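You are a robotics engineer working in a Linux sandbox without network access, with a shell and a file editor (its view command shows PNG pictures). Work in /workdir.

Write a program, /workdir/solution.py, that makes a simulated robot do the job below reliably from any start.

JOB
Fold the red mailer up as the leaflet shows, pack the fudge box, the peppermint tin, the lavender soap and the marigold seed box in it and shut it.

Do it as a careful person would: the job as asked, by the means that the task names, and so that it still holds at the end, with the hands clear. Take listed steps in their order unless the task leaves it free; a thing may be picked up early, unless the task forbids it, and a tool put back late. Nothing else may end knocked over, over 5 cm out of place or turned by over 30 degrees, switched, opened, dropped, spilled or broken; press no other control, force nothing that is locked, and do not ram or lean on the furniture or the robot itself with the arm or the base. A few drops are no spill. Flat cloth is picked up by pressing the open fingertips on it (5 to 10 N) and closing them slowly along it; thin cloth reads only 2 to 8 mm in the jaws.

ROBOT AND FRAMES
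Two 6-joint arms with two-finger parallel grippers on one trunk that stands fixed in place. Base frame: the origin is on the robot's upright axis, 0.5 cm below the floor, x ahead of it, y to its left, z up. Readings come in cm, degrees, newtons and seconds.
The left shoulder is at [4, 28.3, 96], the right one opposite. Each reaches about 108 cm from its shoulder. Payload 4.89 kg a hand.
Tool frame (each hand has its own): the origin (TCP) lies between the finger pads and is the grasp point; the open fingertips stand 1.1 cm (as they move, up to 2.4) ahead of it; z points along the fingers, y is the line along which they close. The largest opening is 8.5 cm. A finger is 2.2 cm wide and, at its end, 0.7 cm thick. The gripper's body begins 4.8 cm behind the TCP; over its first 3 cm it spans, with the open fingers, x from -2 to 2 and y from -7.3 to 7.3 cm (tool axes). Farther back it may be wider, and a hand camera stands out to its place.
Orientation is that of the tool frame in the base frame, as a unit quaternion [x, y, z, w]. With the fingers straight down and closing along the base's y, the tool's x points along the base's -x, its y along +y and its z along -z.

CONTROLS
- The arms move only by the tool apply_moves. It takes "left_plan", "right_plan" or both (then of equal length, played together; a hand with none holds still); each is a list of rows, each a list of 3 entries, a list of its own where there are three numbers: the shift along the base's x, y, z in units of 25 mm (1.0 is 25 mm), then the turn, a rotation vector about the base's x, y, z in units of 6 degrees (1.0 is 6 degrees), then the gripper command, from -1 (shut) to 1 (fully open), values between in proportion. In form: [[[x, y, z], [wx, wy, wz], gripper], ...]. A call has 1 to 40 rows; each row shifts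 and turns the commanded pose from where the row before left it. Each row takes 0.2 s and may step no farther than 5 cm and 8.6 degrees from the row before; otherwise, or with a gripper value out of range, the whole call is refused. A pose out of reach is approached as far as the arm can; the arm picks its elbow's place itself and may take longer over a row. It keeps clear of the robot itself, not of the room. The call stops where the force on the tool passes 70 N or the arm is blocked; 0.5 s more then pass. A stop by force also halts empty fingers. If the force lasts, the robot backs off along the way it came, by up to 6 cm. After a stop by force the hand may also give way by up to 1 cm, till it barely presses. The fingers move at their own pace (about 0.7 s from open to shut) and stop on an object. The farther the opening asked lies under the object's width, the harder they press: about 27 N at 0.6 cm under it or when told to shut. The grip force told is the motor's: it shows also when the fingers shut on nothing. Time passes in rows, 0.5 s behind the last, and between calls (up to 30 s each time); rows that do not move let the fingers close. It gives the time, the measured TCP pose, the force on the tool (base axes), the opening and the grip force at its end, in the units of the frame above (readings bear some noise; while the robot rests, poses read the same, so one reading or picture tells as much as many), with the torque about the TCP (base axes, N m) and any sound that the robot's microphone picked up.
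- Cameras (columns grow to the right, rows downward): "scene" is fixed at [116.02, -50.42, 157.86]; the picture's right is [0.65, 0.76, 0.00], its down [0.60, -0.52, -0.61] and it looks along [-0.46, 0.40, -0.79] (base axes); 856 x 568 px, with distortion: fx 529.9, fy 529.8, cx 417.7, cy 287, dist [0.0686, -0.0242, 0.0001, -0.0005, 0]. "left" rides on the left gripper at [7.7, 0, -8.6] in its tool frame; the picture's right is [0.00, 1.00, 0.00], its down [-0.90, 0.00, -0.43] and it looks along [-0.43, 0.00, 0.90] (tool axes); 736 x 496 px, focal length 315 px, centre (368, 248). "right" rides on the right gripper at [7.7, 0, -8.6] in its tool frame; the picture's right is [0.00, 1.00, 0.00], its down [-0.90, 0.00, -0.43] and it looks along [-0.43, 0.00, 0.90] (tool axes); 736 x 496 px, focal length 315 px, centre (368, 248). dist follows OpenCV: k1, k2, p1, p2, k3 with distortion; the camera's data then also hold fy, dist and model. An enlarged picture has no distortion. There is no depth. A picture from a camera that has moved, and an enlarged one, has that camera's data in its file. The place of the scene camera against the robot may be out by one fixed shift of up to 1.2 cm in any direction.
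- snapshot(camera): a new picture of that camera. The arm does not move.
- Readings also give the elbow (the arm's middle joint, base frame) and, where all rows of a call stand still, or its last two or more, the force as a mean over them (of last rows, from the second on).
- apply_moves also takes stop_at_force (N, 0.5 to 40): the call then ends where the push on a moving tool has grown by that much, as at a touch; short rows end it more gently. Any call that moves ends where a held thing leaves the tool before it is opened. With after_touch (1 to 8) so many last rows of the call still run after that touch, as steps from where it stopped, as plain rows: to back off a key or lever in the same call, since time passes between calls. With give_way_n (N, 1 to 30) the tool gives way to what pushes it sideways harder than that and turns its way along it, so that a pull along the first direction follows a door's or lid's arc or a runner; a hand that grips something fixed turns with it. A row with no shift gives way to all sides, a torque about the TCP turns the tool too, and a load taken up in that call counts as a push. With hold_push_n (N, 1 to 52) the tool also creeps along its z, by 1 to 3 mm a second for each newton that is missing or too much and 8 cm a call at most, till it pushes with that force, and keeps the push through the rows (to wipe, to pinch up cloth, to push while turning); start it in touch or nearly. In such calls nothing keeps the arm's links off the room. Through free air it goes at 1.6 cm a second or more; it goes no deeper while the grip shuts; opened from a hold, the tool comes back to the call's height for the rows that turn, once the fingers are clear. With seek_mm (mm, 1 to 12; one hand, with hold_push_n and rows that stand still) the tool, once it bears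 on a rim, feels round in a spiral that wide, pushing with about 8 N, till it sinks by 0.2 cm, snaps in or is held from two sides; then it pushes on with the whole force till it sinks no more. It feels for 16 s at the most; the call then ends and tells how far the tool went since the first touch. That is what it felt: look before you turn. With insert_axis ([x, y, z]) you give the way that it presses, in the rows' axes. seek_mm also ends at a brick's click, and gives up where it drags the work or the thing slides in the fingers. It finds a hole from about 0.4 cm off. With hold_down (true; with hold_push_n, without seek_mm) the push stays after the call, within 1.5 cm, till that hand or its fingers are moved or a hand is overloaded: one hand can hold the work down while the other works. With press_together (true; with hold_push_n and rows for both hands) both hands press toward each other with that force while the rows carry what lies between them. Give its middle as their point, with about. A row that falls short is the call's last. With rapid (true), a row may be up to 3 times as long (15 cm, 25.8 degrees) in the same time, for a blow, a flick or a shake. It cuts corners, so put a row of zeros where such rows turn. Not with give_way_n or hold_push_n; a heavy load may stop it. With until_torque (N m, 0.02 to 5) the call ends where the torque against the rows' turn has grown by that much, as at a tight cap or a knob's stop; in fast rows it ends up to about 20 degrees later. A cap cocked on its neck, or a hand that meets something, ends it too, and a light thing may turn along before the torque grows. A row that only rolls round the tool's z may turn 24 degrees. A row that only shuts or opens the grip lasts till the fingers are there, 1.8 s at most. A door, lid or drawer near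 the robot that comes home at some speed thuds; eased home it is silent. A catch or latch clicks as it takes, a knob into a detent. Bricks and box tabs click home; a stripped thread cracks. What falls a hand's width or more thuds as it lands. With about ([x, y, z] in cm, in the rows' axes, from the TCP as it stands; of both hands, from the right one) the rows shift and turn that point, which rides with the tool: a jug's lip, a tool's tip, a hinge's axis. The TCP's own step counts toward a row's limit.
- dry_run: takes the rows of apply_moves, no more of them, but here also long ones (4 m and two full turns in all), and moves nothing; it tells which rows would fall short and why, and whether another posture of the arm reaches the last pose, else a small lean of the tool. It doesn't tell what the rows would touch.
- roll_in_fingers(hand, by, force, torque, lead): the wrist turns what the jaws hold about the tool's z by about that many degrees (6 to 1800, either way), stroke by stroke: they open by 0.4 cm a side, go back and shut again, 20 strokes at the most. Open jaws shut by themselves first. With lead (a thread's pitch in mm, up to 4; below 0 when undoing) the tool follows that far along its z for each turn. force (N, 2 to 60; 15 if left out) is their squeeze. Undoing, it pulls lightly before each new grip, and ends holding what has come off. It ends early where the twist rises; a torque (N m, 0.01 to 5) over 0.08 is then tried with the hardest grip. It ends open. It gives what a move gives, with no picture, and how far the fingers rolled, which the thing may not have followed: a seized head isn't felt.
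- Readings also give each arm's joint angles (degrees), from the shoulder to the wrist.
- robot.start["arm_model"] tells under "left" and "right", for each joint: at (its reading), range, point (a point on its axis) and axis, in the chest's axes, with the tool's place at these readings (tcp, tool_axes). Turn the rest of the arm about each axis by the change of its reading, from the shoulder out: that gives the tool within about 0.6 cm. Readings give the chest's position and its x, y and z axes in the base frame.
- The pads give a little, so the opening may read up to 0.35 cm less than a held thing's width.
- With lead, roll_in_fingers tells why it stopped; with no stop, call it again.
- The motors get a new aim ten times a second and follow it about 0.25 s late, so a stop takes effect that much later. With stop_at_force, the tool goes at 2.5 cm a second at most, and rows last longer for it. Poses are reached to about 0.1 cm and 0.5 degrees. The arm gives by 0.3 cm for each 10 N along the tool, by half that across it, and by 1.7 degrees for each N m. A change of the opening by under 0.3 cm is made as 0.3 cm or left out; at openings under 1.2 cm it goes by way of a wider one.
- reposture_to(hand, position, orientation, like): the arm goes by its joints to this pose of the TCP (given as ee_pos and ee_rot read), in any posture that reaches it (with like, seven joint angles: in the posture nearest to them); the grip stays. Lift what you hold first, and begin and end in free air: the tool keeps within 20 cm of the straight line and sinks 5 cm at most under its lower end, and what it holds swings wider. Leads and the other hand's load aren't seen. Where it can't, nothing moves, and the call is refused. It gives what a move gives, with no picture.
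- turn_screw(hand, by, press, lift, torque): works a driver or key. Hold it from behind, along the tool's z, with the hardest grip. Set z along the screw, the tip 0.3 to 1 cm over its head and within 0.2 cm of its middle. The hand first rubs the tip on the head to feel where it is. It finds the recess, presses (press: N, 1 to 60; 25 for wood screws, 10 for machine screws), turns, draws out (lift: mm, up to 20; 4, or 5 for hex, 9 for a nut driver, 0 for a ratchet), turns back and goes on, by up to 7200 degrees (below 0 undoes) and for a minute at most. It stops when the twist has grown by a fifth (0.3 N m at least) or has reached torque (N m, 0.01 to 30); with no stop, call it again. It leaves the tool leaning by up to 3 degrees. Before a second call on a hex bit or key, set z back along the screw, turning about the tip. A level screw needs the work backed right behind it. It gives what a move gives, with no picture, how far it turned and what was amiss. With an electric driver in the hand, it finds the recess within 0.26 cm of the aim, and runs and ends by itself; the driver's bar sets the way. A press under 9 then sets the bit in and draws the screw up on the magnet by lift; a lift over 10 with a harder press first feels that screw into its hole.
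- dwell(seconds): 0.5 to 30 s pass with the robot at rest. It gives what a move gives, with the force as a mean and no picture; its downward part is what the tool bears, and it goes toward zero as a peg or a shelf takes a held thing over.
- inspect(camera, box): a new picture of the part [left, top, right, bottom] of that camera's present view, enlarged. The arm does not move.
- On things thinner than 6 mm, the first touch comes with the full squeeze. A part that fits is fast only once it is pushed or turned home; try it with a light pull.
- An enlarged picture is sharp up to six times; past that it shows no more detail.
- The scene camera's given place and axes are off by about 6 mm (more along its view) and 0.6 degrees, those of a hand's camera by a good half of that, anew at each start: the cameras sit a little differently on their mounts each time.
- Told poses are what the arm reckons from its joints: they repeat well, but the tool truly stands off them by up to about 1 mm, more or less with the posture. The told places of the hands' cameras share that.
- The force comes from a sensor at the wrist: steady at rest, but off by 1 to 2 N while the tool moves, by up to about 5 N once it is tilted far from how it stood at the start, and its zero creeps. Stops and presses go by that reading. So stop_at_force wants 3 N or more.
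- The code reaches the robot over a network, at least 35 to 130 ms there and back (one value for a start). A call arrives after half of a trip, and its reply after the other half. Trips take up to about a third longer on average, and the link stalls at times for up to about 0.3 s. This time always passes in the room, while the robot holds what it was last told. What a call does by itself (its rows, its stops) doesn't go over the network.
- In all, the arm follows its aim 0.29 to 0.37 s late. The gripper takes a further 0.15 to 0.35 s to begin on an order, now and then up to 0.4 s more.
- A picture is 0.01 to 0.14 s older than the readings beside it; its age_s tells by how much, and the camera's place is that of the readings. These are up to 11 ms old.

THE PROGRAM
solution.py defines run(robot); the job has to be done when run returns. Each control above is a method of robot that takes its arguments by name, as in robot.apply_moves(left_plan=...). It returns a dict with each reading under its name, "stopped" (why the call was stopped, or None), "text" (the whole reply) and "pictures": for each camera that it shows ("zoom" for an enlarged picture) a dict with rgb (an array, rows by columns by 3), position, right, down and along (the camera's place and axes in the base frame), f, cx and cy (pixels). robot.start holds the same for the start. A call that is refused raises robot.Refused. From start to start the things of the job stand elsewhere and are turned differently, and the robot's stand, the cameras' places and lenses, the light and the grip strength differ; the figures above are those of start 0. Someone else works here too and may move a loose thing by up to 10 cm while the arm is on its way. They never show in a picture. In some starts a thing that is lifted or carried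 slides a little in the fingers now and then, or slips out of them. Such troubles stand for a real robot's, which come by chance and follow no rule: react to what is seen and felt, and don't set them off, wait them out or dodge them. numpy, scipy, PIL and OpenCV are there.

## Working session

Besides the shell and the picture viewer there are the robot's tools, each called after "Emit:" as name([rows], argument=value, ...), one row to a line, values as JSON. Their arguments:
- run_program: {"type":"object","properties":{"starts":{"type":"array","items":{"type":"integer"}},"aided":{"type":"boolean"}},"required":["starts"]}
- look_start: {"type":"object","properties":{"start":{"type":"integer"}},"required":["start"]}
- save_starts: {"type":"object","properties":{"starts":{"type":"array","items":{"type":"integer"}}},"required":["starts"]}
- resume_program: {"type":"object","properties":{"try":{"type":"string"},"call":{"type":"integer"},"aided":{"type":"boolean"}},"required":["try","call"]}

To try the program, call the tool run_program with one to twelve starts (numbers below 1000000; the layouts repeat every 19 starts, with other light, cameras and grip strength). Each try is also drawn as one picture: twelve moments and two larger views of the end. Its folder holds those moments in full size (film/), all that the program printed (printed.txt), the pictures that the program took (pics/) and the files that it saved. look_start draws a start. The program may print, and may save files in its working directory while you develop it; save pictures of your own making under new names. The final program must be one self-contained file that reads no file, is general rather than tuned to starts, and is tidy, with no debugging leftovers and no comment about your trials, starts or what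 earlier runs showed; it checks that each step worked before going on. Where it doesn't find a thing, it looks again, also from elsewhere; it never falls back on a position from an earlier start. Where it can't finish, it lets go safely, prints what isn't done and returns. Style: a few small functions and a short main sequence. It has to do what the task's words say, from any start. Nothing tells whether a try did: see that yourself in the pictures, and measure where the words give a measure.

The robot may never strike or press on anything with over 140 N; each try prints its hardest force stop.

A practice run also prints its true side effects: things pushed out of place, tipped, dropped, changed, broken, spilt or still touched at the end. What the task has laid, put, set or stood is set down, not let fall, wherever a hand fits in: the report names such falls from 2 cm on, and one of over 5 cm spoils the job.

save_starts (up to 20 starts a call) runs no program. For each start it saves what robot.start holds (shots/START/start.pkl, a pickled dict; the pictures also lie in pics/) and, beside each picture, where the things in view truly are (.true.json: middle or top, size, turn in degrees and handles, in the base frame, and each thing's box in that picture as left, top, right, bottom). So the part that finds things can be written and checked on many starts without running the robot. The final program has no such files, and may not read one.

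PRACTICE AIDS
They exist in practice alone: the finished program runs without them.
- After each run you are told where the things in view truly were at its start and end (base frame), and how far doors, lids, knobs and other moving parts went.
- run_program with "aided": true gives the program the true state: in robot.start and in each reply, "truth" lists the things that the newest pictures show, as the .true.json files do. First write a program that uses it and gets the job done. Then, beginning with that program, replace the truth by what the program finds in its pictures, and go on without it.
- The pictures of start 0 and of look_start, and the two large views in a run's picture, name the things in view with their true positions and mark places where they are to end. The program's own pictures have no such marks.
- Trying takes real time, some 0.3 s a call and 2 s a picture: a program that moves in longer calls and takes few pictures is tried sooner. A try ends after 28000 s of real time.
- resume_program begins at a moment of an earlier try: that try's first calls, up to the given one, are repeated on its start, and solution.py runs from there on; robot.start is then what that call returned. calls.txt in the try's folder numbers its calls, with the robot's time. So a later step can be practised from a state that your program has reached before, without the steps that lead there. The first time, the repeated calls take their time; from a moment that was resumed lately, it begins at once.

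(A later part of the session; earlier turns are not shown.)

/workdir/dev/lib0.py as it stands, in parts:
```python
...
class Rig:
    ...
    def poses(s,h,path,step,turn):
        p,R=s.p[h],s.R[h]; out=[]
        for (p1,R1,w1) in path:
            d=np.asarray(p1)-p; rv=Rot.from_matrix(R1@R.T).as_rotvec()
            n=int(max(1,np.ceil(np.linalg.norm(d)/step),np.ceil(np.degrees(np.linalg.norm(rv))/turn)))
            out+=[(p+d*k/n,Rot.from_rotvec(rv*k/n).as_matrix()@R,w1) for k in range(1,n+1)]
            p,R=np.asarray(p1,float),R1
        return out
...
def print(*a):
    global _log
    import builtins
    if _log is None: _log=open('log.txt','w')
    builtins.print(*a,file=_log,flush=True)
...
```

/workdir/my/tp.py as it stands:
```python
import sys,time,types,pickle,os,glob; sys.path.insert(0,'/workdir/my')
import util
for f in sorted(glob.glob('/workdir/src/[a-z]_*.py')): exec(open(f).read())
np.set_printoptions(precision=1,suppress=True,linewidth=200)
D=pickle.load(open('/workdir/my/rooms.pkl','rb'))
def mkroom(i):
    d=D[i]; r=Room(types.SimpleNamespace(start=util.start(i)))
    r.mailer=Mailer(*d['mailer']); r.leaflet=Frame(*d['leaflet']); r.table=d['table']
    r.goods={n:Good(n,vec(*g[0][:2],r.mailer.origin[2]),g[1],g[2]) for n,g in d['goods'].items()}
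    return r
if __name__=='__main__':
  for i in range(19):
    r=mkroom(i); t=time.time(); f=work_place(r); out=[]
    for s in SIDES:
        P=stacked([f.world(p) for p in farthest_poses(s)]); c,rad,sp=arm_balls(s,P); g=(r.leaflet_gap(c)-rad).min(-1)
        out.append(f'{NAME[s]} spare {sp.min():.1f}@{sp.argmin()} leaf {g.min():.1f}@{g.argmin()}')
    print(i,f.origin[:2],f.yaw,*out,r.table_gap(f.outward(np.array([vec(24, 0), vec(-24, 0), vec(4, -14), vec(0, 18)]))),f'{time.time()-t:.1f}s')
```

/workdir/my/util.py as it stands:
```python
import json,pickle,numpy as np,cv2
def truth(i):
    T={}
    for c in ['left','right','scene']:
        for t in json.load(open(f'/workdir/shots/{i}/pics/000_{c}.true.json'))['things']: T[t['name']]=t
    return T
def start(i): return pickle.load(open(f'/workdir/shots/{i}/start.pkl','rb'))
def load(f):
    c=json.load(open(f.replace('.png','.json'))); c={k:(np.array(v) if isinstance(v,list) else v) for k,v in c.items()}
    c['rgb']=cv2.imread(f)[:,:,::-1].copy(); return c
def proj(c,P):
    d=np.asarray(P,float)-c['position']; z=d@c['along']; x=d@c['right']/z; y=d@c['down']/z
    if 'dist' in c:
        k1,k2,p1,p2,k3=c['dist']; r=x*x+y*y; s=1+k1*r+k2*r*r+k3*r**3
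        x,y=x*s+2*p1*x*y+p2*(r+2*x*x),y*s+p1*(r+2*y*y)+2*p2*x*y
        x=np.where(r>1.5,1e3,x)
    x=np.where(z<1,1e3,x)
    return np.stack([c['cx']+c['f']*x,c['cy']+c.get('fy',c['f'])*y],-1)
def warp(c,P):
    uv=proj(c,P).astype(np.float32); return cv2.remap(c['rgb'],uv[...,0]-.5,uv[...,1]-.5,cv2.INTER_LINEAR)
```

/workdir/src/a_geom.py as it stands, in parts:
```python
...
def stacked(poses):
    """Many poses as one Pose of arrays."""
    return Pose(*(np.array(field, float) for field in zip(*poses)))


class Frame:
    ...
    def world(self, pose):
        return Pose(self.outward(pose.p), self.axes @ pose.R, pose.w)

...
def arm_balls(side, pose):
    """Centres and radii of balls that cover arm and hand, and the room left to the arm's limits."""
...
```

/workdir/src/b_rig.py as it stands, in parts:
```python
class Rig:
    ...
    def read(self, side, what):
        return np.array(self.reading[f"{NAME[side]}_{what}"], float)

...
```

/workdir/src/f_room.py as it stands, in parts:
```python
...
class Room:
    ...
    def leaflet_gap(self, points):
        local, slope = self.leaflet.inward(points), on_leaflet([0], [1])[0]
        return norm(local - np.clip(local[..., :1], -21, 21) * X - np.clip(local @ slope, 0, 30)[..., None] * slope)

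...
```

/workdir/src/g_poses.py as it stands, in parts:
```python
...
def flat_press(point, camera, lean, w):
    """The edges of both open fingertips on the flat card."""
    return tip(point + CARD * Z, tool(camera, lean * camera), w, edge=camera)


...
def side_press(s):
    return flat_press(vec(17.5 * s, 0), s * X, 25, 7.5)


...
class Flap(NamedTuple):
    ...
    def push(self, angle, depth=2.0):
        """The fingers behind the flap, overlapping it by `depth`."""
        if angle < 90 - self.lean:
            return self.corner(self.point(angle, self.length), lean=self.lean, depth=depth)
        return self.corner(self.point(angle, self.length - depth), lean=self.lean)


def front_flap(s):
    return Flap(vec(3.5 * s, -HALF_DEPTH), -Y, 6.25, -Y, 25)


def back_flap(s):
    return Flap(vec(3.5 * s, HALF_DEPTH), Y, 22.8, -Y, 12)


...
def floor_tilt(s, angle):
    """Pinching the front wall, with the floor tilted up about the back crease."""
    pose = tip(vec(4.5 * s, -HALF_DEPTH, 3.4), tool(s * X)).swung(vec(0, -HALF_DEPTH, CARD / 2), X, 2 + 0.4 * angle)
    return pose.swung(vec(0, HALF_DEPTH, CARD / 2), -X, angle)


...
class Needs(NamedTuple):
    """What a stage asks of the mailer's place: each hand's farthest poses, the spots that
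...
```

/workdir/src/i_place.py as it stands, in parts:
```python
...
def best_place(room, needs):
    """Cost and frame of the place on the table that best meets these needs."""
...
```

```bash
cd /workdir && cat > my/t2.py <<'E'
__name__='x'
exec(open('/workdir/my/tp.py').read())
def wn(s,b):
    P={s: [front_flap(s).push(0, 0), floor_tilt(s, 35), floor_tilt(s, 70)],
       -s: [flat_press(vec(3.5*s,3.5),Y,25,6), flat_press(vec(-5*s,10.8),-s*X,25,5), side_press(-s)]}
    P[b]+=[back_flap(b).push(angle, 0) for angle in (18, 50, 80)]; P[-b]+=[side_press(-b)]
    return Needs(P,(vec(18, 0), vec(-18, 0), vec(0, 14)) if b!=s else (vec(-18*s, 0), vec(0, 14)), (vec(3.5 * s, -13),))
for i in map(int,sys.argv[1:]):
    r=mkroom(i); m=r.mailer; out=[]
    for s_,b in ((1,1),(-1,-1),(1,-1),(-1,1)):
        n=wn(s_,b); c,f=best_place(r,n); sp=g=99
        for s in SIDES:
            cc,rad,q=arm_balls(s,stacked([f.world(p) for p in n.poses[s]])); sp=min(sp,q.min()); g=min(g,(r.leaflet_gap(cc)-rad).min())
        out.append(f'c{c:.1f} {f.origin[0]:.0f},{f.origin[1]:.0f},{f.yaw:.0f}'+(f' r{sp:.1f}' if sp<4 else '')+(f' l{g:.1f}' if g<3 else ''))
    print(i,m.origin[:2].round(),round(m.yaw),' | '.join(out),flush=True)
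E
export OMP_NUM_THREADS=1; time (python3 my/t2.py 0 1 2 3 4 5 6 7 8 > /tmp/a & python3 my/t2.py 9 10 11 12 13 14 15 16 17 18 >/tmp/b; wait; cat /tmp/a /tmp/b)
```

```text
0 [ 69. -11.] -24 c5.6 61,-19,-12 | c4.2 67,-15,-42 | c4.5 57,-11,-48 | c4.1 51,-13,-30
1 [72. -6.] -10 c6.8 48,-4,-82 | c4.3 66,-6,-40 | c5.4 52,-2,-52 | c7.4 46,4,-88
2 [ 69. -14.] -43 c7.5 63,0,-145 | c4.1 65,-14,-43 | c5.8 55,-4,-49 | c7.2 59,10,-121
3 [70. -4.] -1 c6.6 52,-10,-13 | c4.6 66,-6,-37 | c5.0 46,-2,-19 | c7.1 46,-4,-19 r3.9
4 [ 66. -10.] -13 c5.4 46,-10,-13 | c3.1 66,-8,-37 | c4.1 54,-4,-13 | c6.1 46,-4,-13
5 [74. -5.] 18 c7.8 48,-5,-78 | c6.0 66,-7,-36 | c6.6 50,-3,-48 | c9.8 50,-1,-144
6 [70. -5.] -18 c5.6 46,-7,-30 | c4.4 46,-9,-18 | c5.2 52,-5,-48 | c4.1 50,-9,-18
7 [63. -5.] -36 c5.0 51,-7,-90 | c4.5 67,-7,-42 | c3.8 53,-3,-54 | c5.6 45,3,-84
8 [69. -9.] 21 c7.1 53,-13,-15 | c4.8 69,-9,-39 | c5.8 57,-7,-45 | c5.8 47,-9,-27
9 [ 70. -41.] -123 c82.4 70,-7,-135 r-2.0 | c18.8 72,-15,-39 r2.0 | c99.7 72,-21,-27 r0.8 | c225.9 70,-27,-45 r-6.5
10 [72.  4.] 19 c8.0 68,8,-143 | c5.5 62,2,-29 | c7.9 50,2,-41 | c8.7 58,8,-137
11 [71. -7.] -12 c6.4 49,-7,-78 | c4.5 67,-7,-36 l2.9 | c6.4 49,-5,-42 l2.9 | c4.7 49,-7,-18
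12 [ 64. -29.] 15 c5.6 58,-25,-33 | c5.6 56,-25,-51 | c8.3 54,-25,-45 l2.2 | c4.9 56,-25,-45
13 [62.  6.] -171 c5.1 62,-4,-147 r3.9 | c6.4 44,-2,-99 | c7.3 42,-0,-75 | c5.1 50,-2,-147
14 [ 58. -50.] -30 c4.2 46,-34,-24 | c5.4 40,-24,-36 | c10.6 46,-32,-36 r2.9 | c5.7 46,-34,-60
15 [68. -6.] -9 c6.2 48,-6,-75 | c4.1 66,-4,-39 | c4.8 54,-4,-39 | c4.5 48,-6,-15
16 [65. -8.] 3 c5.6 47,-8,-33 | c5.0 65,-8,-39 l2.7 | c5.6 51,-8,-45 | c4.6 49,-10,-27
17 [54.  1.] -109 c3.5 46,-3,-91 | c4.1 44,5,-79 | c4.3 42,5,-79 | c3.5 52,1,-145
18 [ 61. -36.] -56 c3.6 57,-32,-26 | c5.4 47,-18,-26 | c5.4 47,-18,-26 | c5.4 47,-18,-26
real	0m30.376s
user	0m44.804s
sys	0m11.507s
```

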